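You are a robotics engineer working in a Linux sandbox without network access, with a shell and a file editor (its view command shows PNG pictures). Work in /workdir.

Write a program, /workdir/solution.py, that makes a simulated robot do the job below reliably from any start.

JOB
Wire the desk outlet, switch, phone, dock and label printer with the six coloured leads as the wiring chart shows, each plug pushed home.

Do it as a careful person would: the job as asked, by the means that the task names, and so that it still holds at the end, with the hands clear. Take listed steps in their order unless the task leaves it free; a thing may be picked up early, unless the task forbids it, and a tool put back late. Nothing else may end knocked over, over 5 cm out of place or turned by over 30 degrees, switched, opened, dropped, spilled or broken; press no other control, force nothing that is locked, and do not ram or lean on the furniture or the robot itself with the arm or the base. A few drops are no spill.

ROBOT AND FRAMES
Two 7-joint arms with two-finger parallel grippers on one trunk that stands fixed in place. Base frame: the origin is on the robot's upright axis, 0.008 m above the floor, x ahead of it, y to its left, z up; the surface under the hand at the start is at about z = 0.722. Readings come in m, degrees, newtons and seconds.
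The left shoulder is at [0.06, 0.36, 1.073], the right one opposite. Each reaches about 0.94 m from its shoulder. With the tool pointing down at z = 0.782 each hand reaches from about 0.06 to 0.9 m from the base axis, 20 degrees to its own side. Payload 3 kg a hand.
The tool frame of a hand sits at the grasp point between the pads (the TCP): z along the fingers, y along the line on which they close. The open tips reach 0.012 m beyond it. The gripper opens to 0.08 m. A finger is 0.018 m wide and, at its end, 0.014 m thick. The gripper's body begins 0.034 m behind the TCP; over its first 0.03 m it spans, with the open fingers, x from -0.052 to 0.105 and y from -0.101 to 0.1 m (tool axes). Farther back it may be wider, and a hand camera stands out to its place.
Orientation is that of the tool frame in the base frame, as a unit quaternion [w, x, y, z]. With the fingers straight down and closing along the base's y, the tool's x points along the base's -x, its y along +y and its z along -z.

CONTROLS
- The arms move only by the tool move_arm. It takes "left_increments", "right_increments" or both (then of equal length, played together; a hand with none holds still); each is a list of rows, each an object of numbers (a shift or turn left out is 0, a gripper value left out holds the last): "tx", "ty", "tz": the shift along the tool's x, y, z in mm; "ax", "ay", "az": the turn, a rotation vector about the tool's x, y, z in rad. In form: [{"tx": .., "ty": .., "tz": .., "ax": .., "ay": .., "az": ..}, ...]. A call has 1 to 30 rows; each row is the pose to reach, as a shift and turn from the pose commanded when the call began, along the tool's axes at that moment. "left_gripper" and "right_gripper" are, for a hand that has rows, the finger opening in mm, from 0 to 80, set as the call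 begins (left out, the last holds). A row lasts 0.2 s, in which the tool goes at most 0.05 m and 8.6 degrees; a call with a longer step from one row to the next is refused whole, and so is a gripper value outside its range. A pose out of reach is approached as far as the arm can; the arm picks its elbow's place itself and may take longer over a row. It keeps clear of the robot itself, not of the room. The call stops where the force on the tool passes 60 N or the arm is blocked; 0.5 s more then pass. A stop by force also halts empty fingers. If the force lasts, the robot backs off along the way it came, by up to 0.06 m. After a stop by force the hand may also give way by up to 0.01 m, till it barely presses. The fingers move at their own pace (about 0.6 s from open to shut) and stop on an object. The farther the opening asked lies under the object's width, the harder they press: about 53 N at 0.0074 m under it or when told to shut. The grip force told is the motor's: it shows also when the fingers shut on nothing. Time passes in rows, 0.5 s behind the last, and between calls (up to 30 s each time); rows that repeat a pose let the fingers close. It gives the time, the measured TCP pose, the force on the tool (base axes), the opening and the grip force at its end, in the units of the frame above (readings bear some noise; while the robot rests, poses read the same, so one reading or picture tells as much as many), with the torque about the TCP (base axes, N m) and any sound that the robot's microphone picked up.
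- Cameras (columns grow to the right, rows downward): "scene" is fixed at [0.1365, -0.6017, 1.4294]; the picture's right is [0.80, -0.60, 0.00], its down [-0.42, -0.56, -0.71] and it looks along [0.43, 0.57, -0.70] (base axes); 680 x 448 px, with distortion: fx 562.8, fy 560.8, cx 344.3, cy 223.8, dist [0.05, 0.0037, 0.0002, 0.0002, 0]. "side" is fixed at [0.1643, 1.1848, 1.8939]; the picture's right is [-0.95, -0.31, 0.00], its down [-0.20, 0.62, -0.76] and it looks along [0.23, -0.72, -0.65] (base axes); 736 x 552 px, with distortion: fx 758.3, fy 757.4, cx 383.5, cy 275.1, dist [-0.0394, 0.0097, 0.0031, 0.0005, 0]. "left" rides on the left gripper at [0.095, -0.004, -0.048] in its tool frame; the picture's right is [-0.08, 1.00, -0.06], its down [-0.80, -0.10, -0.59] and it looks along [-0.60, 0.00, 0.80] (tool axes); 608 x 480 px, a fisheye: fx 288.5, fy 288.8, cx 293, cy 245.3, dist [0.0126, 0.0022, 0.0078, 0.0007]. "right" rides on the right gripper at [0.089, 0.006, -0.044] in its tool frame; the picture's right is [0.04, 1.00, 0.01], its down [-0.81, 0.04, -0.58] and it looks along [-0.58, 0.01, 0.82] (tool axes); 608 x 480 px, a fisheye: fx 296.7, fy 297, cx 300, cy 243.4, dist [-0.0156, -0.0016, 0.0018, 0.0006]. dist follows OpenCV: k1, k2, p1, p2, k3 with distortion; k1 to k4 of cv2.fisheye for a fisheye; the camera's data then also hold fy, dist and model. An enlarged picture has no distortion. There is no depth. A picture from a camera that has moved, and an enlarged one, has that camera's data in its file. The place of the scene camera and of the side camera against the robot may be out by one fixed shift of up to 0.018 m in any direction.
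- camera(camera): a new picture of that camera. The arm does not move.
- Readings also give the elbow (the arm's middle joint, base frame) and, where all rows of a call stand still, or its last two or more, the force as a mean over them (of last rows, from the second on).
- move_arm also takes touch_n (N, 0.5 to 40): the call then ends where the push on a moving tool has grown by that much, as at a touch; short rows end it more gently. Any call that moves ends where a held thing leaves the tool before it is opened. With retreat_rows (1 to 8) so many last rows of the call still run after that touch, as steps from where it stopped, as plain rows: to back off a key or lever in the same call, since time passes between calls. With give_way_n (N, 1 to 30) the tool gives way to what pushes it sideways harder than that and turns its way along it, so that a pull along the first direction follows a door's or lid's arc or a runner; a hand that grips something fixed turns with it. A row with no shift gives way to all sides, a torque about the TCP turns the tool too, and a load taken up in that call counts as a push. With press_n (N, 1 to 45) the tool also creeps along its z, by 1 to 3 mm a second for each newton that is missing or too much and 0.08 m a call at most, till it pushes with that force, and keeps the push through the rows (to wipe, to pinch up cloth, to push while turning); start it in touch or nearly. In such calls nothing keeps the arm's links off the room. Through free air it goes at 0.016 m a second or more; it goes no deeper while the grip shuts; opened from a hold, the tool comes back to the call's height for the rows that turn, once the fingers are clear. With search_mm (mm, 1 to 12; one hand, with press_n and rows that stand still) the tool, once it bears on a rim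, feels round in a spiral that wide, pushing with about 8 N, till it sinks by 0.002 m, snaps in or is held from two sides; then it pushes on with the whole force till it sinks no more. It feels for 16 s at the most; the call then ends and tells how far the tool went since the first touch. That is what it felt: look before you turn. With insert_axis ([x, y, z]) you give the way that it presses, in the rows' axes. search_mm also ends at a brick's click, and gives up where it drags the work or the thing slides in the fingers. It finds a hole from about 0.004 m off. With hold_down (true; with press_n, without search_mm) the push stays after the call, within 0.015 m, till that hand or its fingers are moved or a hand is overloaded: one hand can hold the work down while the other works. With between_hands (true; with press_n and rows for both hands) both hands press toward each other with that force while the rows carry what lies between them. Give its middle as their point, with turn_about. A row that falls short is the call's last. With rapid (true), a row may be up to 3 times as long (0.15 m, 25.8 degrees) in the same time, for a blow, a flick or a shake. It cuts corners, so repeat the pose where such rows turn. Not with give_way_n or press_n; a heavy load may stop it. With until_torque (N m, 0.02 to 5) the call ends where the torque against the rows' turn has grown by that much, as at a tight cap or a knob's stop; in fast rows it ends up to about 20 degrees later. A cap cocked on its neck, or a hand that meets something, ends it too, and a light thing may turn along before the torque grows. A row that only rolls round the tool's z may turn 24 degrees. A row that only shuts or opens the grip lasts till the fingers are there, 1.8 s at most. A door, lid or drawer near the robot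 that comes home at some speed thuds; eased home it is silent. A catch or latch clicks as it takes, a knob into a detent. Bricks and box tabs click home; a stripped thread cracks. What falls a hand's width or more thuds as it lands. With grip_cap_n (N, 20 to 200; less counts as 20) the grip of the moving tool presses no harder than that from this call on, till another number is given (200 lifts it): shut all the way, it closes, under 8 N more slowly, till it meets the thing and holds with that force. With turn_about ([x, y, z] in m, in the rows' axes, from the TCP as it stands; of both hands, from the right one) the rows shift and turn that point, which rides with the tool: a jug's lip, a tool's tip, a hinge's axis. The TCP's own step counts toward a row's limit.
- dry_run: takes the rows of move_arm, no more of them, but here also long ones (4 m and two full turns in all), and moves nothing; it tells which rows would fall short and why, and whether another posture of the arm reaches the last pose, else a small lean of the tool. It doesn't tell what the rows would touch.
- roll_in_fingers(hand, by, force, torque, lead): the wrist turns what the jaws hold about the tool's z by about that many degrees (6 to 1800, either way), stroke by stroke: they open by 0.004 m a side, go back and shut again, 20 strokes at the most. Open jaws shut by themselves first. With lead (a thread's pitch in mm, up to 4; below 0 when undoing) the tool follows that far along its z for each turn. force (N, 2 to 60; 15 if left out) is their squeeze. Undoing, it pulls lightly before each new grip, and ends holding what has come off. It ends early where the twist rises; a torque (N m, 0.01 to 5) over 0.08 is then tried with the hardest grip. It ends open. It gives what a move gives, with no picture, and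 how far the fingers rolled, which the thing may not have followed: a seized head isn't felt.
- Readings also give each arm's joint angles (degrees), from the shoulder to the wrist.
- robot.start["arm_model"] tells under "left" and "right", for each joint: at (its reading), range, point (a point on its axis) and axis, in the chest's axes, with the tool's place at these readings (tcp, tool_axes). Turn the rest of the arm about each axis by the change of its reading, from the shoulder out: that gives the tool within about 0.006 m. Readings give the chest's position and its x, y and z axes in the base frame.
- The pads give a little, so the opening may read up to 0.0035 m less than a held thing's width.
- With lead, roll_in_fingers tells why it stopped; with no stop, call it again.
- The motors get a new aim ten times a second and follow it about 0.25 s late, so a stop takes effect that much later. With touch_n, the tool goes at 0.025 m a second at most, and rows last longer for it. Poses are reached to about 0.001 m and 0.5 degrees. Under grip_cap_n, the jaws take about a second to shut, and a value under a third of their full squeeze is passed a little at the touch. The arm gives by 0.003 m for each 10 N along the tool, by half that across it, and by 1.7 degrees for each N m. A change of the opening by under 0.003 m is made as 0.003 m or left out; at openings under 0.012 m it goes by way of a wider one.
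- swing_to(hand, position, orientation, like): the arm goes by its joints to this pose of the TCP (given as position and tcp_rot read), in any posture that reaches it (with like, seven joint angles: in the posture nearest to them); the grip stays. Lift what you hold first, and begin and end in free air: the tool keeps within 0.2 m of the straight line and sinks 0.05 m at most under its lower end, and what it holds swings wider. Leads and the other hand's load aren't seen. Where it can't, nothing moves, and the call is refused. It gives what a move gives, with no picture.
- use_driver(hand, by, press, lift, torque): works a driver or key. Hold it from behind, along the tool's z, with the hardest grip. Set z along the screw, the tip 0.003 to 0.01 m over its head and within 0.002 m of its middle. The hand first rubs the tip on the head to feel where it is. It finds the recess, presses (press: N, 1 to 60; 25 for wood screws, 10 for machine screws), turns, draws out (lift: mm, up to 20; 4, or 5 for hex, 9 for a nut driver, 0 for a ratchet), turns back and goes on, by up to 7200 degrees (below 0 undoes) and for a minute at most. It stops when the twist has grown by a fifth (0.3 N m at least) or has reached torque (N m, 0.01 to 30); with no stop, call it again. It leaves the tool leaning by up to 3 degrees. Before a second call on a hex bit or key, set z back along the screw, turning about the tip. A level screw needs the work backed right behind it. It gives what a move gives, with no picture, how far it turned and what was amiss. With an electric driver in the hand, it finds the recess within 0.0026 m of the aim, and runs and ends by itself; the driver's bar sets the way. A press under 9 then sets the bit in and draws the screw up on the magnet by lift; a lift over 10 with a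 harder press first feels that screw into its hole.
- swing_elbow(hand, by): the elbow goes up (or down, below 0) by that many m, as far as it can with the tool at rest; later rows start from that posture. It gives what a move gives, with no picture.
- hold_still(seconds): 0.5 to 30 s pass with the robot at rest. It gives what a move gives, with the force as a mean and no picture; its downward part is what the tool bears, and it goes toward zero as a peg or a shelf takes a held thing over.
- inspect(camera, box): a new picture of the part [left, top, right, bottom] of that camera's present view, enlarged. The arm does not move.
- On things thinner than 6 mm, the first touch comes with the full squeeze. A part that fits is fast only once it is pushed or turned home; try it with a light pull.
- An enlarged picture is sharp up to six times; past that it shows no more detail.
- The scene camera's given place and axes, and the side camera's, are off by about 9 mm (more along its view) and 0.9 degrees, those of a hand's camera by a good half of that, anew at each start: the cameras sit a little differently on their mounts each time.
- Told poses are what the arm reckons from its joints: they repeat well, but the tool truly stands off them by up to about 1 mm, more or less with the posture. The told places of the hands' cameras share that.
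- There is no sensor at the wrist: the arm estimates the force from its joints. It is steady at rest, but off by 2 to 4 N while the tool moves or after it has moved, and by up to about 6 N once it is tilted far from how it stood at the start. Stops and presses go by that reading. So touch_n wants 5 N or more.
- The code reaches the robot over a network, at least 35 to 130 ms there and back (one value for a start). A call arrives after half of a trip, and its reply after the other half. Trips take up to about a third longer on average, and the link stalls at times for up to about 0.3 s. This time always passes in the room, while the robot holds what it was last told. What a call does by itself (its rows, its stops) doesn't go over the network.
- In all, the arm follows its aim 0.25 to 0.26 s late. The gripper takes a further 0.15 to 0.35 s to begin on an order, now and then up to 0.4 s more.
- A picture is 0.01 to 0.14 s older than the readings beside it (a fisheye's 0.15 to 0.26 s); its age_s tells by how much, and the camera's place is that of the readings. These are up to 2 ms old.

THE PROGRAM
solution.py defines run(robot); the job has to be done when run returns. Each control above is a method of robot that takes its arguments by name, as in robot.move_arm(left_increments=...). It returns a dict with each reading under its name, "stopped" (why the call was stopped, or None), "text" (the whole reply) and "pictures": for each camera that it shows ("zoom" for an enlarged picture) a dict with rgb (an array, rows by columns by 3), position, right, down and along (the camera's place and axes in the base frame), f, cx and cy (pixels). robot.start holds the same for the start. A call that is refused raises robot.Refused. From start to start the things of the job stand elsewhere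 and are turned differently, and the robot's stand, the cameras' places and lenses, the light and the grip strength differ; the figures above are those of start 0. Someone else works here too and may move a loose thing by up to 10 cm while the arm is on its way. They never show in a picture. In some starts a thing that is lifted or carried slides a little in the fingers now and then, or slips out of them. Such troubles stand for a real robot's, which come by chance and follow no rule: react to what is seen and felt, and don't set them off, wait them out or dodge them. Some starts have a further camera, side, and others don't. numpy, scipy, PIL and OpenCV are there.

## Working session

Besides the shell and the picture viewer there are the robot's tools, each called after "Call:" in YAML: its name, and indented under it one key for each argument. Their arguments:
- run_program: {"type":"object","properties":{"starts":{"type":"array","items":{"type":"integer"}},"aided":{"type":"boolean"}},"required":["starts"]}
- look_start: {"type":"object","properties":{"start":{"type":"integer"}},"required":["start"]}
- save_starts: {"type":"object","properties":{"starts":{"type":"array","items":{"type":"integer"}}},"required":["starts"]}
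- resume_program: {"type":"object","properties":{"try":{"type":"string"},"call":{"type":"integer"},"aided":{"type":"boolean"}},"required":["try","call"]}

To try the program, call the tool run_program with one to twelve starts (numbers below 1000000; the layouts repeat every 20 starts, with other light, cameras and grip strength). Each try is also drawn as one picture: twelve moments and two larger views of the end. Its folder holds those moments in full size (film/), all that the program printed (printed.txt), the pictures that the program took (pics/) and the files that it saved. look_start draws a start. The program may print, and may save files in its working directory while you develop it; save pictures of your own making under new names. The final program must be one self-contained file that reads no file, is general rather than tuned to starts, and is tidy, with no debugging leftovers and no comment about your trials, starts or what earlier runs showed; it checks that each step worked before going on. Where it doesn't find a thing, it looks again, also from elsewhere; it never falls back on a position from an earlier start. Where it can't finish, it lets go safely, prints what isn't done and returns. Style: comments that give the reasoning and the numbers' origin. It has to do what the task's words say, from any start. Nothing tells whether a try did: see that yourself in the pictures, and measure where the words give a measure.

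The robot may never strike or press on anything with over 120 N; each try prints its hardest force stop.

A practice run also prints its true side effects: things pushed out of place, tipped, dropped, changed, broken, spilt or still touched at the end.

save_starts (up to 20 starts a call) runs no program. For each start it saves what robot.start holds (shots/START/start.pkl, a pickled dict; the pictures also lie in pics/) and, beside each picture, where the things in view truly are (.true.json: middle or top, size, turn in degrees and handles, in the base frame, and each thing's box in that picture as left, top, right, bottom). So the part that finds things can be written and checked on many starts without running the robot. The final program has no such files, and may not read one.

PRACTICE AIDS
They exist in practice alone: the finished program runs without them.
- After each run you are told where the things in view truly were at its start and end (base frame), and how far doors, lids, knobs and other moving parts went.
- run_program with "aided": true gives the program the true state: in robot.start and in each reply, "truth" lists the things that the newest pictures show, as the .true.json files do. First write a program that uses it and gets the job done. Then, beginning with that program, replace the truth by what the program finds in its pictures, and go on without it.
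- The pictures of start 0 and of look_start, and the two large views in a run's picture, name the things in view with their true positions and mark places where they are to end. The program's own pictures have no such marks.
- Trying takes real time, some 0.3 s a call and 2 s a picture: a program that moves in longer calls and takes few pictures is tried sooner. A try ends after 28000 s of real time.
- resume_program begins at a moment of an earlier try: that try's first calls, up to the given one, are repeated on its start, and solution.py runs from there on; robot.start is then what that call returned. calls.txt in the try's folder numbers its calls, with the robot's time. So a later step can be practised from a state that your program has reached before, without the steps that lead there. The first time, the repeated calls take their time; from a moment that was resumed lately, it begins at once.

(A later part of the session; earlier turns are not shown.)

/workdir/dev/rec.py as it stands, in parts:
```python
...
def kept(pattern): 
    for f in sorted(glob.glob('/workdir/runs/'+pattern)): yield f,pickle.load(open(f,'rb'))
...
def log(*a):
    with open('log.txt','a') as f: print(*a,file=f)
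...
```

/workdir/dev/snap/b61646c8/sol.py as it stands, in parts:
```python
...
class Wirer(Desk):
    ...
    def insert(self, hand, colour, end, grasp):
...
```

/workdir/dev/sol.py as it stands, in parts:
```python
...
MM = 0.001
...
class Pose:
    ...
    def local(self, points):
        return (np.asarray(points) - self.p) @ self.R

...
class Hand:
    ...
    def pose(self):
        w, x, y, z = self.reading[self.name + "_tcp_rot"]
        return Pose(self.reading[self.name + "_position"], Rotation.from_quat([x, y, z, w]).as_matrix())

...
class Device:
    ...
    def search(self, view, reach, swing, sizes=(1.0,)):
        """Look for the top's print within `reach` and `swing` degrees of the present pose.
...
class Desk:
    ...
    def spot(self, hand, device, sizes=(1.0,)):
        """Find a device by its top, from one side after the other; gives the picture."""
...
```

View /workdir/v/a.png

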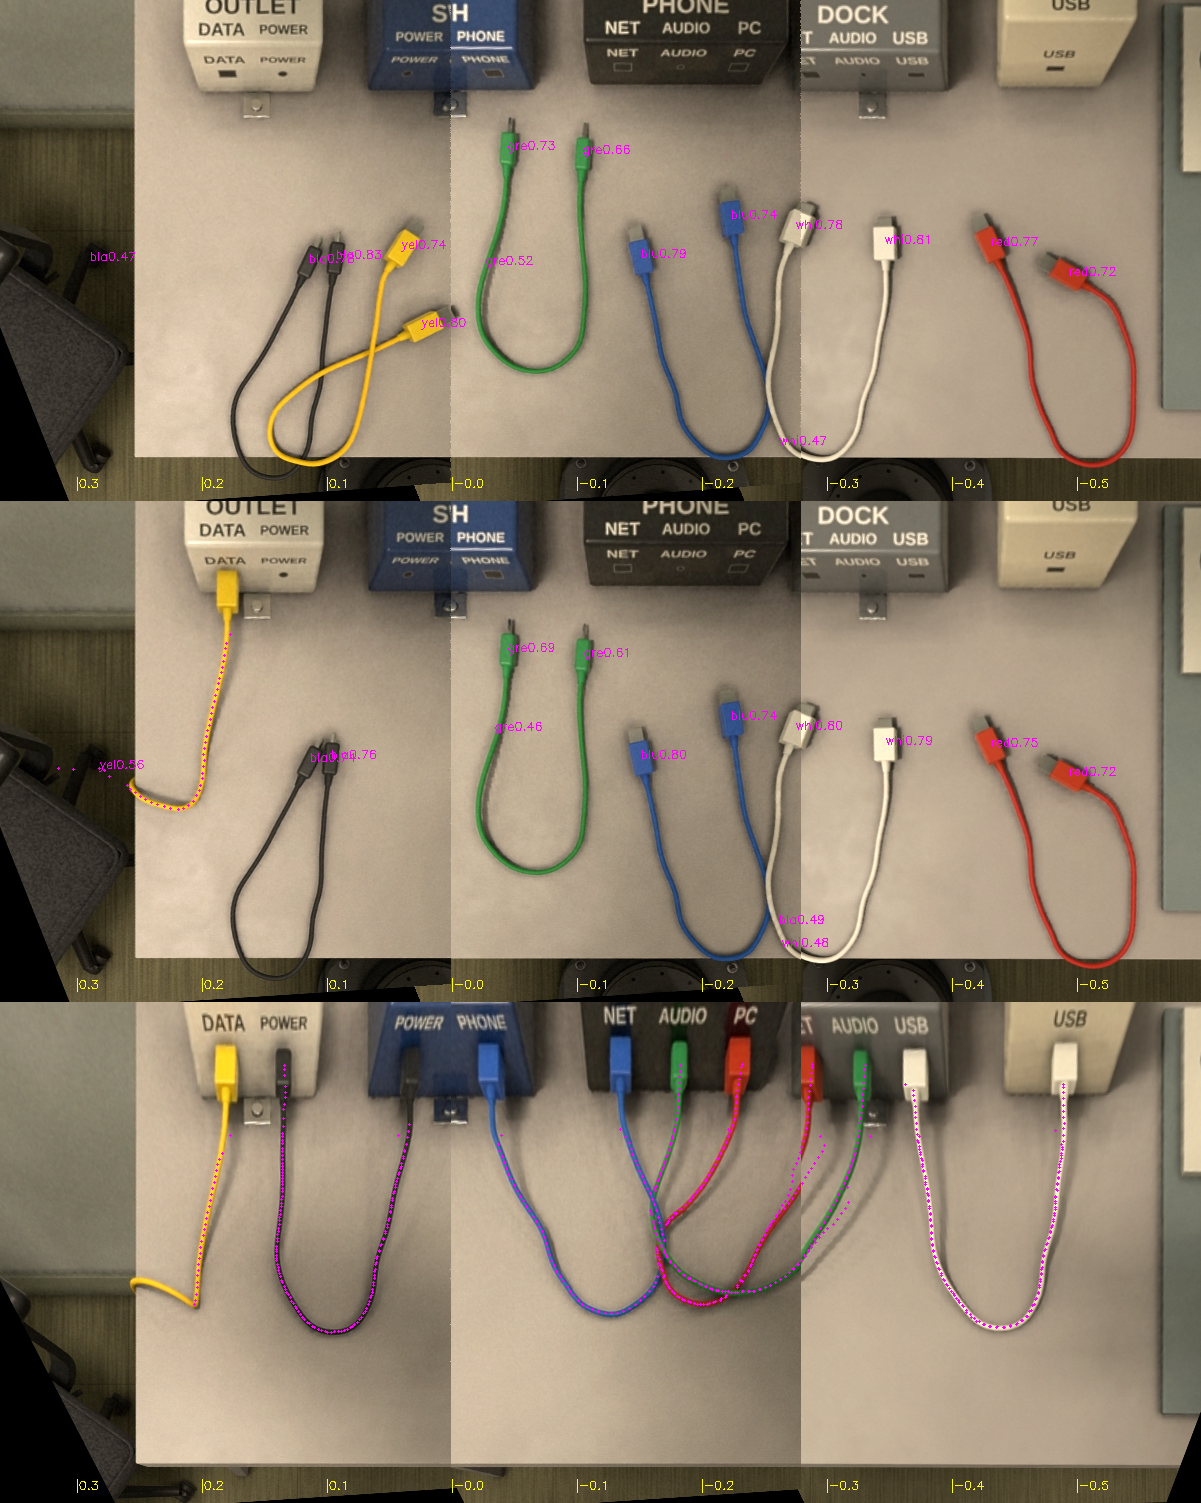

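```bash
cd /workdir && grep -n "pinch" runs/035_start229/log.txt | cut -c1-120; cat > dev/t20.py <<'E'
import sys; sys.path.insert(0,'/workdir/dev')
from rec import *
from sol import *
import re,glob
# for each pinch in traced runs: colours of points within 5.5mm of axis near the pinch
for run in sorted(glob.glob('/workdir/runs/03[05]_start*')):
    L=open(run+'/log.txt').read().splitlines(); r=run.split('/')[-1]
    for i,l in enumerate(L):
        if ' pinch ' in l:
            n=int(re.search(r'#(\d+)',l)[1]); k=next(kept(f'{r}/keep/{n:03d}_*'))[1]
            if not k['pinch']: continue
            ns=[int(re.search(r'#(\d+)',x)[1]) for x in L[:i] if ' study ' in x][-1]
            s=next(kept(f'{r}/keep/{ns:03d}_*'))[1]
            col=[x for x in L[:i] if 'CHOSE' in x][-1].split()[2]
            axis=np.concatenate([spot(np.outer([-6,-3,0,3],[MM,0,0])) for spot in k['cord']]); T=cKDTree(axis*[1,1,.5])
            out=[]
            for c,P in s['cords'].items():
                if len(P) and c!=col:
                    d=T.query(P*[1,1,.5])[0]; q=k['pinch'].pose.local(P); m=(abs(q[:,0])<0.01)&(abs(q[:,1])<0.02)&(d<0.0055)
                    if m.sum(): out.append('%s:%d/%d'%(c,m.sum(),(m&(d>0.003)).sum()))
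            g=[x for x in L[i:i+4] if 'gripped' in x]
            print(r[-3:],l.split('|')[0],col,'crowd %.1f'%k['pinch'].crowding,g[0].split()[2] if g else '-',*out)
E
python3 dev/t20.py 2>&1 | tail -70
```

```text
231:703|2028s pinch 31 [3.2 0.4] #107
242:733|2125s pinch 15 [0.8 0.2] #113
249:757|2186s pinch 13 [0.5 0.0] #117
263:806|2291s pinch 14 [0.6 0.0] #126
270:830|2349s pinch 14 [0.5 0.0] #130
278:857|2410s pinch 14 [0.5 0.0] #135
297:917|2528s pinch 14 [0.5 0.0] #145
304:943|2592s pinch 13 [0.5 0.0] #149
312:970|2653s pinch 14 [0.5 0.0] #154
333:1035|2809s pinch 14 [0.5 0.0] #165
340:1059|2868s pinch 14 [0.5 0.0] #169
348:1086|2935s pinch 13 [0.4 0.0] #174
355:1110|2998s pinch 10 [0.1 0.1] #178
364:1143|3064s pinch 14 [4.4 2.9] #184
387:1211|3278s pinch 16 [1.3 0.1] #196
110 440 white crowd 0.0 4.30
111 549 blue crowd 0.0 1.90
111 637 blue crowd 0.0 1.90
111 710 red crowd 0.0 4.30
114 522 white crowd 0.0 2.70
116 310 blue crowd 0.0 0.00 green:143/117
116 641 white crowd 0.0 0.00
116 702 white crowd 0.0 3.00
125 570 red crowd 0.0 1.60
129 431 red crowd 0.0 1.10
129 468 white crowd 0.2 2.70 blue:187/113
129 614 white crowd 0.0 2.50 red:15/11
129 645 white crowd 0.6 2.70 red:6/5
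129 768 green crowd 0.0 4.70
138 477 yellow crowd 0.0 2.10
138 550 red crowd 0.0 2.10
138 617 black crowd 0.0 2.10
220 642 blue crowd 0.0 2.50
223 459 black crowd 0.6 2.80
223 545 blue crowd 0.4 3.50
223 651 blue crowd 0.0 3.20
223 1052 green crowd 0.0 3.20
223 1174 green crowd 0.0 3.20
223 1214 green crowd 0.0 2.80
223 1254 green crowd 0.0 3.20
223 1286 green crowd 0.0 2.80 red:17/17
224 376 yellow crowd 0.0 2.80
224 525 blue crowd 0.0 2.50
224 596 red crowd 0.0 2.20
224 707 red crowd 0.0 2.50
229 703 red crowd 0.4 2.10 white:1/1
229 733 red crowd 0.2 2.90 white:59/56
229 757 red crowd 0.0 3.10 white:67/62
229 806 red crowd 0.0 2.90 white:19/18
229 830 red crowd 0.0 2.90 white:12/11
229 857 red crowd 0.0 3.10 white:27/26
229 917 red crowd 0.0 2.90 white:28/25
229 943 red crowd 0.0 2.90 white:12/11
229 970 red crowd 0.0 3.10 white:8/7
229 1035 red crowd 0.0 3.10 white:60/56
229 1059 red crowd 0.0 2.90 white:14/13
229 1086 red crowd 0.0 3.40 white:30/28
229 1110 white crowd 0.1 5.50
229 1143 white crowd 2.9 5.70
229 1211 red crowd 0.1 2.10 white:7/7
232 478 red crowd 1.3 1.60 white:23/21
232 628 blue crowd 0.0 1.60
236 522 red crowd 0.1 2.90
236 559 red crowd 0.0 3.10
236 806 yellow crowd 0.0 5.20
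237 542 blue crowd 0.0 1.70
237 752 black crowd 0.0 1.50
237 1076 yellow crowd 0.0 1.50
237 1121 yellow crowd 0.0 1.90
238 260 yellow crowd 0.0 2.70
238 594 blue crowd 0.0 2.70
238 669 red crowd 0.0 2.40
```

```bash
cd /workdir && grep -A12 "plan black" runs/035_start237/log.txt | grep -E "plan|fits|mouth|push|search|rock" | cut -c1-200 | head -60
```

```text
186|348s plan black ('SWITCH', 0) left [-136.1 96.1 6.3] True #17 ypr[-6.0 -0.4 -3.4] cost 6.4 crowd 2.9 lean 15 grip[-10.0 -0.5 9.1] open 20 stance[-6.0 -0.4 -3.4]
192|365s plan black ('OUTLET', 1) left [-136.1 95.9 5.8] True #19 ypr[-6.1 0.4 -1.8] cost 6.3 crowd 3.1 lean 8 grip[-10.0 -0.3 10.3] open 24 stance[-6.1 0.4 -1.8]
204|384s plan white ('PRINTER', 0) right [-124.4 -347.5 5.2] False #22 ypr[1.4 0.7 -2.0] cost 1.1 crowd 0.0 lean 22 grip[-3.0 -0.4 10.0] open 29 stance[1.4 0.7 -2.0]
213|417s fits 0.68 [0.2 0.5 0.0 1.7 -0.4 0.0] 0.66 [-0.0 0.4 -0.4 1.5 -2.9 -0.2] 
213|417s mouth [0.0 -0.1 -0.6] 
217|432s push 10 [-6.6 -0.1 0.0] [0.2 0.1 1.4] 0 
220|466s search 20 [-7.0 -5.9 0.0] [-6.4 0.1 3.6] 0 
500|1318s plan black ('SWITCH', 0) left [-136.4 96.0 6.4] True #69 ypr[-6.2 -0.4 -4.1] cost 6.8 crowd 3.3 lean 8 grip[-10.0 -0.7 10.3] open 25 stance[-6.2 -0.4 -4.1]
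521|1361s plan black ('OUTLET', 1) left [-136.1 96.0 6.1] True #73 ypr[-6.1 0.0 -2.8] cost 6.4 crowd 2.7 lean 22 grip[-10.0 -0.5 11.2] open 25 stance[-6.1 0.0 -2.8]
542|1405s plan blue ('SWITCH', 2) left [-122.6 -172.7 6.8] False #77 ypr[9.0 -0.2 -1.3] SIDLE0 cost 11.5 crowd 4.6 lean 8 grip[-3.0 -0.3 12.9] open 27 stance[9.0 -0.2 -1.3]
752|2033s plan black ('SWITCH', 0) left [-136.2 96.1 6.1] True #110 ypr[-6.2 -0.4 -4.2] cost 7.0 crowd 3.4 lean 8 grip[-10.0 -0.8 10.3] open 25 stance[-6.2 -0.4 -4.2]
776|2087s plan black ('SWITCH', 0) left [-187.5 34.5 5.7] False #114 ypr[-7.8 0.3 5.8] cost 0.7 crowd 0.0 lean 8 grip[-3.0 0.9 8.6] open 25 stance[-7.8 0.3 5.8]
785|2115s fits 0.55 [0.1 0.1 0.3 -6.6 -0.1 0.2] 0.56 [0.9 0.1 -0.1 -6.8 -0.5 -0.0] 
785|2115s mouth [0.0 -0.2 0.1] 
789|2126s push 10 [-8.1 -0.3 -0.9] [-2.0 1.5 -0.1] 0 
792|2140s search 20 [-8.6 5.1 2.3] [0.8 1.7 -0.4] 0 
816|2191s plan black ('OUTLET', 1) left [-117.8 140.9 6.2] False #120 ypr[14.8 0.4 0.3] cost 0.2 crowd 0.0 lean 8 grip[-3.0 0.0 8.6] open 24 stance[14.8 0.4 0.3]
826|2219s fits 0.50 [0.2 -0.0 -0.4 -0.3 0.6 0.1] 0.50 [0.6 0.0 -0.5 0.3 0.4 -0.0] 
826|2219s mouth [0.0 -0.3 0.5] 
830|2230s push 10 [-8.0 -0.1 -1.0] [-1.9 -1.2 -2.9] 0 
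833|2245s search 20 [-6.2 0.8 0.5] [-2.6 0.8 0.1] 0 
834|2248s push 28 [-4.3 0.7 0.7] [-3.3 2.2 1.8] 0 
837|2259s rock 30 [-0.7 0.6 0.3] [-14.4 -0.6 3.1] 1 
839|2264s rock 25 [-0.6 0.5 0.2] [-14.1 -0.3 0.3] 1 
860|2295s plan black ('SWITCH', 0) left [-100.1 16.8 5.6] False #126 ypr[-44.2 0.0 -6.9] cost 0.8 crowd 0.0 lean 8 grip[-3.0 -1.0 8.6] open 25 stance[-44.2 0.0 -6.9]
868|2317s fits 0.53 [0.3 -0.1 0.3 7.0 0.5 0.1] 0.53 [1.3 -0.1 -0.1 5.3 0.0 0.0] 
868|2317s mouth [0.0 -0.2 -0.1] 
872|2328s push 10 [-8.1 -0.1 -0.8] [-3.2 0.9 -0.2] 0 
875|2340s search 20 [-8.9 5.9 1.9] [-1.2 1.5 -0.5] 0 
900|2399s plan black ('SWITCH', 0) left [-167.5 18.8 4.9] False #132 ypr[-59.2 1.5 9.3] cost 1.5 crowd 0.0 lean 8 grip[-3.0 1.2 10.3] open 26 stance[-59.2 1.5 6.9]
908|2427s fits 0.53 [0.2 -0.1 1.3 -9.2 -0.0 0.2] 0.55 [1.4 -0.1 0.8 -8.2 -0.7 0.0] 
908|2427s mouth [0.0 -0.2 0.0] 
912|2437s push 10 [-7.9 -0.5 -0.6] [-3.5 3.4 -2.5] 0 
915|2452s search 20 [-9.1 5.4 2.9] [2.2 1.2 -0.9] 0 
938|2499s plan black ('SWITCH', 0) left [-117.4 32.8 5.7] False #138 ypr[-30.3 1.4 5.3] cost 0.7 crowd 0.0 lean 8 grip[-3.0 0.8 8.6] open 25 stance[-30.3 1.4 5.3]
946|2522s fits 0.51 [0.3 0.1 0.4 -6.1 0.1 0.1] 0.53 [1.3 0.1 -0.0 -5.8 -0.7 0.1] 
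946|2522s mouth [0.0 0.1 0.1] 
950|2532s push 10 [-7.9 -0.2 -0.8] [-2.9 2.5 -0.5] 0 
953|2545s search 20 [-9.2 5.0 2.2] [0.6 1.0 -1.0] 0 
977|2598s plan black ('SWITCH', 0) left [-168.9 23.1 5.8] False #144 ypr[-54.6 1.8 0.3] cost 0.2 crowd 0.0 lean 8 grip[-3.0 0.0 8.6] open 24 stance[-54.6 1.8 0.3]
986|2627s fits 0.52 [0.2 0.4 0.2 0.1 -0.3 0.2] 0.55 [1.1 0.3 -0.1 -1.2 -0.9 0.1] 
986|2627s mouth [0.0 0.1 -0.1] 
990|2636s push 10 [-8.4 -0.1 -1.0] [-4.6 1.2 -1.8] 0 
993|2647s search 20 [-8.8 2.1 0.4] [-2.7 -0.0 -2.2] 0 
1018|2696s plan black ('SWITCH', 0) left [-118.0 33.0 5.7] False #150 ypr[-27.9 1.4 7.2] cost 0.9 crowd 0.0 lean 8 grip[-3.0 1.0 8.6] open 25 stance[-27.9 1.4 6.9]
1026|2719s fits 0.50 [0.3 0.2 0.6 -6.8 0.1 0.3] 0.54 [1.9 0.2 -0.1 -7.5 -1.1 0.1] 
1026|2719s mouth [0.0 -0.1 0.2] 
1030|2728s push 10 [-8.6 -0.2 -1.2] [-4.4 2.6 0.2] 0 
1033|2743s search 20 [-5.3 -0.2 0.6] [-0.9 2.3 -1.6] 0 
1034|2746s push 28 [-5.0 -0.1 0.8] [-4.4 3.3 0.2] 0 
1037|2756s rock 30 [-0.1 -0.0 0.2] [-15.5 0.7 1.0] 1 
1039|2762s rock 25 [-0.0 0.0 0.1] [-13.6 0.9 -1.0] 1 
```

```bash
cd /workdir && cat > dev/t21.py <<'E'
import glob,re,numpy as np,collections,sys
np.set_printoptions(precision=2,suppress=True,linewidth=170)
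D=collections.defaultdict(list)
for run in sorted(glob.glob('/workdir/runs/'+(sys.argv[1] if len(sys.argv)>1 else '0[23][0356]_start*'))):
    try: L=open(run+'/log.txt').read().split('CHOSE')[1:]
    except: continue
    for b in L:
        col=b.split()[0]; dev=b.split()[1]
        S=[(m[1],m[2],np.array(m[3].split(),float)) for m in re.finditer(r's (push|search|rock) (\d+) \[([^\]]*)\]',b)]
        h=re.search(r'plan .*\) (left|right)',b)
        if S and 'mouth' in b: D[col].append((run[-3:],dev,h[1],S,'True' in b.split('RESULT')[-1][:40]))
for col,R in D.items():
    ok=[r for r in R if r[3][-1][2][0]>-2.5]
    first=np.array([r[3][0][2] for r in R]); last=np.array([r[3][-1][2] for r in ok])
    print(col,len(R),'searched',sum(any(s[0]=='search' for s in r[3]) for r in R),'failed',len(R)-len(ok),'first',first.mean(0),first.std(0),'last',last.mean(0),last.std(0))
for r in D['black']:
    print(r[0],r[1],*('%s%s%s'%(s[0][0],s[1],s[2].tolist()) for s in (r[3][:2]+r[3][-1:] if len(r[3])>2 else r[3])))
E
python3 dev/t21.py 2>&1 | tail -85
```

```text
green 65 searched 22 failed 1 first [-7.71  0.07  0.17] [3.29 0.21 0.32] last [ 0.11 -0.12 -0.21] [1.46 1.45 0.73]
yellow 62 searched 5 failed 0 first [-5.08 -0.01 -0.01] [2.91 0.26 0.23] last [-0.24  0.03 -0.06] [0.46 0.31 0.28]
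blue 62 searched 11 failed 0 first [-6.05  0.06  0.02] [3.32 0.25 0.39] last [ 0.55  0.17 -0.28] [2.54 0.67 0.87]
black 68 searched 32 failed 8 first [-5.68 -0.05 -0.41] [2.96 0.3  0.41] last [ 0.19  0.13 -0.18] [1.67 0.35 0.98]
white 67 searched 19 failed 2 first [-5.5   0.11 -0.13] [2.17 0.25 0.33] last [ 0.24  0.13 -0.  ] [1.16 0.99 1.56]
red 63 searched 5 failed 0 first [-5.67  0.16  0.02] [2.73 0.26 0.32] last [0.02 0.17 0.02] [1.33 0.44 0.67]
t54 ('SWITCH', p10[-7.3, -0.3, -0.2] s20[-0.2, -0.1, 0.3] r25[-0.1, -0.2, -0.9]
t54 ('OUTLET', p10[-5.6, -0.1, -0.4] p28[0.1, -0.2, -0.3] r25[0.3, -0.1, -1.3]
t56 ('SWITCH', p10[0.1, 0.1, -0.1] r25[0.2, 0.3, -0.1]
t56 ('OUTLET', p10[-0.7, 0.1, 0.0] r25[-0.6, 0.2, 0.1]
t57 ('OUTLET', p10[-6.2, 0.0, -0.5] p28[3.7, 0.2, -1.4] r25[5.9, 0.5, -1.7]
t57 ('SWITCH', p10[-9.0, 0.1, -0.1] s20[-5.4, -0.1, 1.2] r25[-0.7, 0.3, 0.0]
t58 ('OUTLET', p10[-0.5, 0.7, -0.6] r25[-0.4, 0.7, -0.5]
t58 ('SWITCH', p10[-0.5, 0.8, 0.4] r25[-0.5, 0.8, 0.3]
t59 ('OUTLET', p10[-7.9, -0.4, -0.3] s20[-5.5, 1.0, 0.9] r25[-0.7, 0.6, 0.6]
t59 ('SWITCH', p10[-6.1, 0.4, 0.2] p28[-0.3, 0.5, 0.2] r25[-0.2, 0.4, 0.2]
t65 ('SWITCH', p10[-3.5, -0.4, -0.4] p28[2.5, -0.2, -0.4] r25[2.5, -0.2, -0.5]
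t65 ('OUTLET', p10[-6.9, -0.2, -0.6] s20[-5.9, 0.4, 0.8] r25[-1.0, 0.1, 0.8]
t69 ('OUTLET', p10[-0.7, 0.1, -0.1] r25[0.3, 0.2, -0.5]
t69 ('SWITCH', p10[-0.7, 0.0, 0.3] r25[0.4, 0.1, -0.1]
t72 ('OUTLET', p10[-6.4, -0.0, -0.3] s20[-4.5, 0.3, 0.5] r25[-0.5, 0.3, 0.5]
t72 ('SWITCH', p10[-7.8, -0.5, -0.8] s20[-8.8, 3.9, 1.2]
103 ('SWITCH', p10[-8.3, -0.1, -0.1] s20[-0.6, 0.4, 1.1] r25[-0.4, 0.2, 0.3]
103 ('OUTLET', p10[-5.0, 0.1, -1.0] p28[2.6, 0.1, -0.3] r25[2.8, 0.1, -0.8]
105 ('OUTLET', p10[-8.9, 0.2, -0.7] s20[-6.6, 0.7, 0.9] r25[-1.3, 0.5, 0.3]
107 ('SWITCH', p10[-3.1, -0.2, -0.1] r25[-0.6, -0.2, 0.0]
107 ('OUTLET', p10[-5.6, 0.1, 0.2] p28[-1.9, 0.3, 0.1] r25[-1.7, 0.3, -0.1]
109 ('OUTLET', p10[-0.2, 0.0, 0.2] r25[-0.2, 0.1, 0.1]
109 ('SWITCH', p10[-0.0, 0.1, -0.1] r25[0.1, 0.3, 0.2]
112 ('SWITCH', p10[-10.8, -0.4, 0.1] s20[-5.9, 0.7, 2.9] r25[-2.1, 0.4, 1.2]
112 ('OUTLET', p10[-7.6, -0.2, -0.5] s20[-3.0, 0.1, 0.6] r25[-0.2, 0.1, 0.5]
117 ('OUTLET', p10[-2.6, -0.2, -0.4] p28[2.4, -0.0, -0.4] r25[2.4, 0.0, -1.3]
117 ('SWITCH', p10[-8.5, -0.5, -0.8] s20[-0.7, -0.2, 0.7] r25[-0.8, -0.1, 0.9]
118 ('OUTLET', p10[-6.4, 0.0, -0.5] p28[-0.2, 0.0, -0.4] r25[0.2, -0.1, -1.2]
118 ('SWITCH', p10[-8.5, -0.0, -0.6] s20[-5.1, -0.0, 0.9] r25[-0.0, -0.3, -0.4]
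119 ('OUTLET', p10[-2.5, -0.3, -0.4] p28[-0.4, -0.2, -0.3] r25[-0.4, -0.2, -0.4]
119 ('SWITCH', p10[-4.3, 0.0, -0.3] p28[0.0, 0.2, -0.3] r25[0.0, 0.2, -0.4]
110 ('SWITCH', p10[-7.8, 0.3, -0.6] s20[-0.7, 1.0, 0.4] r25[-0.3, 0.7, -0.4]
110 ('OUTLET', p10[-4.9, 0.1, -0.4] p28[0.0, -0.1, -4.3] r25[9.2, -0.0, -5.8]
111 ('SWITCH', p10[-8.5, -0.4, -0.0] s20[-0.8, -0.5, 1.1] r25[-0.7, -0.6, 1.2]
111 ('OUTLET', p10[-5.8, -0.3, -0.3] p28[-0.4, -0.4, -0.2] r25[-0.3, -0.4, -0.1]
114 ('OUTLET', p10[-3.9, -0.0, -0.9] p28[2.0, -0.1, -0.6] r25[2.4, -0.2, -1.3]
114 ('SWITCH', p10[-5.4, -0.2, 0.0] p28[0.3, -0.2, -0.0] r25[0.3, -0.2, -0.1]
116 ('SWITCH', p10[-7.8, 0.7, -0.4] s20[-8.2, -0.5, -0.8]
116 ('OUTLET', p10[-6.2, -0.3, -0.7] p28[0.6, -0.3, -0.2] r25[0.6, -0.2, -0.8]
116 ('SWITCH', p10[-8.4, 0.1, -0.8] s20[-5.8, -0.4, 1.3] r25[-0.6, 0.0, 0.9]
122 ('OUTLET', p10[-5.1, -0.2, -0.2] p28[0.3, -0.2, 0.2] r25[0.3, -0.2, 0.1]
125 ('SWITCH', p10[-1.9, 0.4, -0.2] p28[0.4, 0.1, -0.4] r25[0.9, 0.3, -0.6]
125 ('OUTLET', p10[-7.4, -0.1, -0.9] s20[-4.1, -0.1, 0.9] r25[-0.0, -0.2, -0.3]
129 ('OUTLET', p10[-5.8, 0.5, -0.3] p28[-0.2, 0.3, -0.1] r25[-0.2, 0.3, -0.1]
129 ('SWITCH', p10[-8.1, 0.1, -0.9] s20[-5.4, 1.5, -0.0] r25[-0.3, 1.0, -0.1]
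138 ('OUTLET', p10[-8.0, -0.7, -0.6] s20[-5.8, 0.5, 0.4] r25[-0.8, 0.5, 1.0]
138 ('SWITCH', p10[-4.4, 0.5, 0.0] p28[-0.4, 0.3, 0.1] r25[-0.4, 0.5, -0.1]
220 ('SWITCH', p10[-5.0, -0.3, -0.2] p28[0.1, -0.1, 0.0] r25[0.1, -0.0, -0.1]
220 ('OUTLET', p10[-6.5, -0.8, -0.6] p28[0.2, -0.4, -0.3] r25[0.3, -0.2, -0.5]
223 ('SWITCH', p10[-8.8, -0.1, -1.3] s20[-0.4, 0.2, 1.0] r25[0.2, 0.3, 0.1]
223 ('OUTLET', p10[-7.0, 0.1, -0.6] s20[-2.6, 0.0, 0.4] r25[0.4, 0.2, -0.6]
224 ('SWITCH', p10[-0.3, -0.3, 0.1] r25[-0.2, -0.2, -0.2]
224 ('OUTLET', p10[-3.9, -0.1, -0.3] p28[-0.5, 0.1, -0.3] r25[-0.4, 0.2, -0.5]
229 ('OUTLET', p10[-7.8, -0.1, -0.5] s20[-5.4, 1.5, -0.0] r25[-0.6, 1.2, 0.2]
229 ('SWITCH', p10[-8.4, 0.1, -1.1] s20[-5.1, 0.1, 0.4] r25[-0.1, 0.1, 0.6]
232 ('SWITCH', p10[-5.5, -0.1, -1.0] p28[-6.0, -0.2, -2.1] r25[2.1, -0.6, -0.5]
232 ('OUTLET', p10[-8.2, -0.0, -0.7] s20[-6.0, -0.3, 1.8] r25[-1.1, -0.3, 1.7]
236 ('SWITCH', p10[-5.1, -0.0, -0.0] p28[-0.6, 0.1, 0.1] r25[-0.7, 0.1, -0.4]
236 ('OUTLET', p10[-10.9, -0.1, 0.5] s20[-3.5, -0.6, 1.8] r25[-3.0, -0.6, 0.8]
237 ('SWITCH', p10[-8.1, -0.3, -0.9] s20[-8.6, 5.1, 2.3]
237 ('OUTLET', p10[-8.0, -0.1, -1.0] s20[-6.2, 0.8, 0.5] r25[-0.6, 0.5, 0.2]
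237 ('SWITCH', p10[-8.1, -0.1, -0.8] s20[-8.9, 5.9, 1.9]
237 ('SWITCH', p10[-7.9, -0.5, -0.6] s20[-9.1, 5.4, 2.9]
237 ('SWITCH', p10[-7.9, -0.2, -0.8] s20[-9.2, 5.0, 2.2]
237 ('SWITCH', p10[-8.4, -0.1, -1.0] s20[-8.8, 2.1, 0.4]
237 ('SWITCH', p10[-8.6, -0.2, -1.2] s20[-5.3, -0.2, 0.6] r25[-0.0, 0.0, 0.1]
238 ('OUTLET', p10[-0.6, 0.1, -0.1] r25[-0.6, 0.2, 0.1]
238 ('SWITCH', p10[-0.1, -0.1, 0.1] r25[-0.1, -0.1, -0.3]
```

```bash
cd /workdir && cat >> dev/t21.py <<'E'
print('====')
for col,R in D.items():
    S=np.array([np.r_[r[3][0][2],r[3][1][2]] for r in R if r[3][1][0]=='search' and r[3][-1][2][0]>-3.5])
    N=np.array([r[3][0][2] for r in R if r[3][1][0]!='search'])
    print(col,len(S),'missed at',np.median(S[:,:3],0),'found at',np.median(S[:,3:],0),'dz>0.3:',(S[:,5]-S[:,2]>0.3).sum(),'dz<-0.3:',(S[:,5]-S[:,2]<-0.3).sum(),'| direct at',np.median(N,0))
    if col in('green','white'): print(' '.join('(%.1f %.1f,%.1f>%.1f,%.1f)'%(s[0],s[1],s[2],s[4],s[5]) for s in S))
E
python3 dev/t21.py 2>&1 | sed -n '/====/,$p'
```

```text
====
green 21 missed at [-10.9   0.1   0.2] found at [-5.3  0.   1.4] dz>0.3: 21 dz<-0.3: 0 | direct at [-6.1  0.1  0.2]
(-10.5 0.1,-0.1>0.2,1.6) (-12.8 0.3,0.1>4.7,0.9) (-11.2 0.2,-0.1>0.0,1.4) (-13.0 0.4,0.2>0.1,1.3) (-10.0 -0.1,0.1>-0.5,1.8) (-10.4 0.2,-0.2>-0.8,0.7) (-10.7 0.2,0.3>0.4,0.7) (-13.3 -0.1,-0.4>0.2,0.8) (-9.5 0.1,0.2>-0.0,1.2) (-12.4 -0.1,-0.4>0.4,1.0) (-12.9 0.5,0.5>-7.1,7.1) (-11.7 -0.7,0.6>-0.5,1.3) (-10.9 0.5,0.5>0.4,1.3) (-13.1 0.2,0.2>0.0,1.6) (-13.9 -0.1,0.2>-0.6,1.6) (-10.2 -0.3,-0.4>-0.4,1.4) (-9.1 -0.1,0.1>-0.5,1.6) (-10.0 -0.2,0.3>1.9,0.9) (-9.7 0.2,0.3>-8.4,3.2) (-10.9 -0.2,0.2>0.3,1.4) (-11.3 0.2,-0.1>-0.9,1.5)
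yellow 5 missed at [-9.6 -0.1 -0.1] found at [-5.3  0.6  0.7] dz>0.3: 5 dz<-0.3: 0 | direct at [-5.7  0.   0. ]
blue 11 missed at [-11.3   0.   -0.1] found at [-4.3  0.3  0.7] dz>0.3: 9 dz<-0.3: 1 | direct at [-5.7  0.   0. ]
black 25 missed at [-8.2 -0.1 -0.6] found at [-5.1  0.1  0.8] dz>0.3: 25 dz<-0.3: 0 | direct at [-4.1  0.  -0.2]
white 18 missed at [-6.95  0.    0.  ] found at [-5.1  -0.05  1.4 ] dz>0.3: 17 dz<-0.3: 0 | direct at [-5.5  0.1 -0.1]
(-10.9 -0.3,-0.0>-1.7,4.0) (-6.8 -0.0,-0.4>0.2,2.5) (-7.2 -0.3,0.3>-1.1,2.9) (-7.9 -0.1,-0.8>-7.0,6.4) (-8.7 -0.0,0.1>-0.6,2.0) (-6.7 -0.1,0.1>0.9,1.2) (-6.6 0.1,-0.1>0.2,1.6) (-6.7 0.3,-0.1>-3.9,0.5) (-10.6 -0.6,0.2>-0.9,1.2) (-6.7 0.1,0.1>0.0,0.5) (-8.3 -0.0,-0.2>0.5,0.4) (-7.0 0.3,-0.4>-0.4,0.3) (-7.9 -0.2,0.0>0.8,3.6) (-6.5 0.3,-0.4>4.4,0.2) (-6.8 -0.3,0.2>0.3,1.6) (-6.9 0.3,0.2>-0.1,1.8) (-7.3 1.1,-0.1>0.3,0.9) (-6.5 0.2,0.3>-4.8,0.3)
red 5 missed at [-10.4   0.1   0. ] found at [-2.2  0.1  2. ] dz>0.3: 5 dz<-0.3: 0 | direct at [-5.7  0.1  0. ]
```

```bash
cd /workdir && awk -F'|' '$1>=1050 && $1<=1155' runs/035_start237/log.txt | cut -c1-200; awk '($1>=1076 && $1<=1086)||($1>=1121&&$1<=1131)' runs/035_start237/moves.txt | sed 's/\[[-0-9., ]*\] \[\(.[^0-9-]\)/[\1/' | cut -c1-260; grep scan runs/035_start237/log.txt | grep -o "yel[^ ]*" | tr '\n' ' '; python3 - <<'E' 2>&1 | tail
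import sys; sys.path.insert(0,'/workdir/dev')
from rec import *
f,k=next(kept('035_start237/keep/014_*')); d=k['desk']; print(d.row.p,d.row.yaw)
E
```

```text
1053|2781s scan #154 yel0.56[-154,258,7]
1053|2781s CHOSE yellow ('SWITCH', 1) 
1060|2792s study #155 
1060|2792s RESULT yellow ('SWITCH', 1) False 
1069|2804s scan #156 yel0.56[-156,258,7]
1069|2804s CHOSE yellow ('SWITCH', 1) 
1076|2814s study #157 
1076|2814s pinch 27 [0.5 0.0] #158
1080|2824s gripped 1.50 5.00 [0.2 0.5 0.1] 
1085|2838s RESULT yellow ('SWITCH', 1) False 
1093|2851s scan #159 
1100|2861s scan #160 yel0.56[-138,297,7]
1100|2861s CHOSE yellow ('SWITCH', 1) 
1106|2869s study #161 
1106|2869s RESULT yellow ('SWITCH', 1) False 
1113|2879s scan #162 yel0.56[-154,258,7]
1113|2879s CHOSE yellow ('SWITCH', 1) 
1121|2891s study #163 
1121|2891s pinch 28 [0.5 0.0] #164
1125|2900s gripped 1.90 5.00 [2.0 0.0 -0.4] 
1130|2914s RESULT yellow ('SWITCH', 1) False 
1139|2927s scan #165 
1146|2936s scan #166 
1153|2946s scan #167 
1077 left 6 {'left_gripper': 14.0} [0.4639, 0.4546, 0.8576] [-0.4, 1.6, -1.5] 0.0139 0.1 [8.0, 3.1, -20.7, 153.7, 2.9, 23.4, 82.3] []
1078 left 19 {'touch_n': 10.0} [0.7, 1.5, -1.3] 0.0139 0.2 [4.7, 18.4, -13.4, 151.0, 21.1, 11.8, 68.7] []
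1079 left 13 {'touch_n': 9.0} [0.4628, 0.4543, 0.7404] [-0.4, 0.4, 0.1] 0.0139 0.0 [-1.4, 26.0, -6.3, 148.5, 26.1, 6.3, 64.5] []
1080 left 3 {'left_gripper': 0.0} [0.2, 0.5, 0.1] 0.0015 55.8 [-1.4, 26.0, -6.2, 148.4, 26.1, 6.3, 64.5] []
1081 left 8 {'touch_n': 10.0} [4.1, 0.5, -0.7] 0.0015 55.8 [-0.4, 24.3, -5.3, 150.6, 27.1, 4.8, 65.3] ["stopped in row 6 (left hand): the force on the tool changed by as much as was asked; the commanded pose now lies on the row's line, as far along as the tool
1082 left 22 {'touch_n': 12.0} [6.1, 1.9, -1.2] 0.0015 55.9 [-1.1, 23.9, -4.6, 151.2, 27.6, 4.1, 64.7] ["stopped in row 4 (left hand): the force on the tool changed by as much as was asked; the commanded pose now lies on the row's line, as far along as the too
1083 left 1 {'touch_n': 12.0} [6.1, 1.5, -0.2] 0.0015 56.2 [-1.5, 24.4, -4.3, 151.0, 27.7, 3.9, 64.5] []
1084 left 3 {'left_gripper': 11.5} [0.4565, 0.441, 0.7466] [-0.2, 0.9, -2.2] 0.0115 0.2 [-1.3, 24.3, -4.3, 150.9, 27.7, 3.9, 64.6] []
1085 left 5 {'touch_n': 10.0} [0.4533, 0.4407, 0.7889] [-0.3, 0.4, -4.1] 0.0115 0.5 [7.1, 15.5, -14.0, 154.2, 21.6, 10.5, 69.7] []
1086 left 7 {'touch_n': 8.0} [1.5, 0.4, -3.3] 0.0115 0.0 [13.8, 1.4, -25.1, 156.6, 2.2, 21.3, 84.0] []
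1122 left 4 {'left_gripper': 14.0} [0.9, 1.6, -0.9] 0.0141 0.1 [47.2, 6.0, -58.2, 153.6, 12.9, 23.8, 57.8] []
1123 left 19 {'touch_n': 10.0} [0.4, -0.2, -0.5] 0.0141 0.1 [27.6, 22.1, -32.2, 148.9, 44.3, 16.7, 34.5] []
1124 left 13 {'touch_n': 9.0} [0.4622, 0.4559, 0.7411] [-0.3, 0.6, 0.2] 0.0141 0.1 [19.0, 29.1, -21.8, 145.1, 54.5, 12.9, 26.1] []
1125 left 3 {'left_gripper': 0.0} [2.0, 0.0, -0.4] 0.0019 55.8 [19.0, 29.1, -21.8, 145.1, 54.6, 12.9, 26.1] []
1126 left 8 {'touch_n': 10.0} [5.8, 2.1, -0.9] 0.0019 55.8 [19.5, 27.3, -21.0, 146.8, 55.6, 11.5, 26.1] ["stopped in row 6 (left hand): the force on the tool changed by as much as was asked; the commanded pose now lies on the row's line, as far along as the to
1127 left 22 {'touch_n': 12.0} [7.3, 2.3, -1.8] 0.0019 55.7 [18.3, 26.2, -19.2, 147.7, 57.7, 9.9, 24.2] ["stopped in row 4 (left hand): the force on the tool changed by as much as was asked; the commanded pose now lies on the row's line, as far along as the to
1128 left 1 {'touch_n': 12.0} [6.2, 1.4, -2.0] 0.0017 55.7 [18.2, 26.4, -19.2, 147.5, 57.6, 10.0, 24.2] []
1129 left 3 {'left_gripper': 11.7} [0.5, 1.5, -2.5] 0.0118 0.0 [18.6, 26.4, -19.6, 147.3, 57.1, 10.2, 24.8] []
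1130 left 5 {'touch_n': 10.0} [0.4, 4.0, -2.0] 0.0118 0.1 [28.7, 18.1, -32.1, 152.5, 43.2, 14.2, 36.1] []
1131 left 7 {'touch_n': 8.0} [0.3, 0.2, -3.7] 0.0118 0.0 [45.8, 2.4, -56.9, 156.8, 6.8, 20.5, 62.9] []
yel0.80[-191,22,7] yel0.74[-129,39,7] yel0.56[-144,280,7] yel0.56[-157,259,7] yel0.56[-134,311,7] yel0.56[-137,304,7] yel0.56[-159,258,7] yel0.56[-158,258,7] yel0.56[-159,258,7] yel0.56[-130,301,7] yel0.56[-131,298,7] yel0.56[-158,258,7] yel0.56[-144,276,7] yel0.56[-144,301,7] yel0.56[-157,259,7] yel0.56[-144,279,7] yel0.56[-157,259,7] yel0.56[-146,279,7] yel0.56[-159,258,7] yel0.56[-156,259,7] yel0.56[-135,301,7] yel0.56[-133,302,7] yel0.56[-156,257,7] yel0.56[-137,303,7] yel0.56[-154,258,7] yel0.56[-156,258,7] yel0.56[-138,297,7] yel0.56[-154,258,7] [0.6496 0.2574 0.7222] 3.6250963497784174
```

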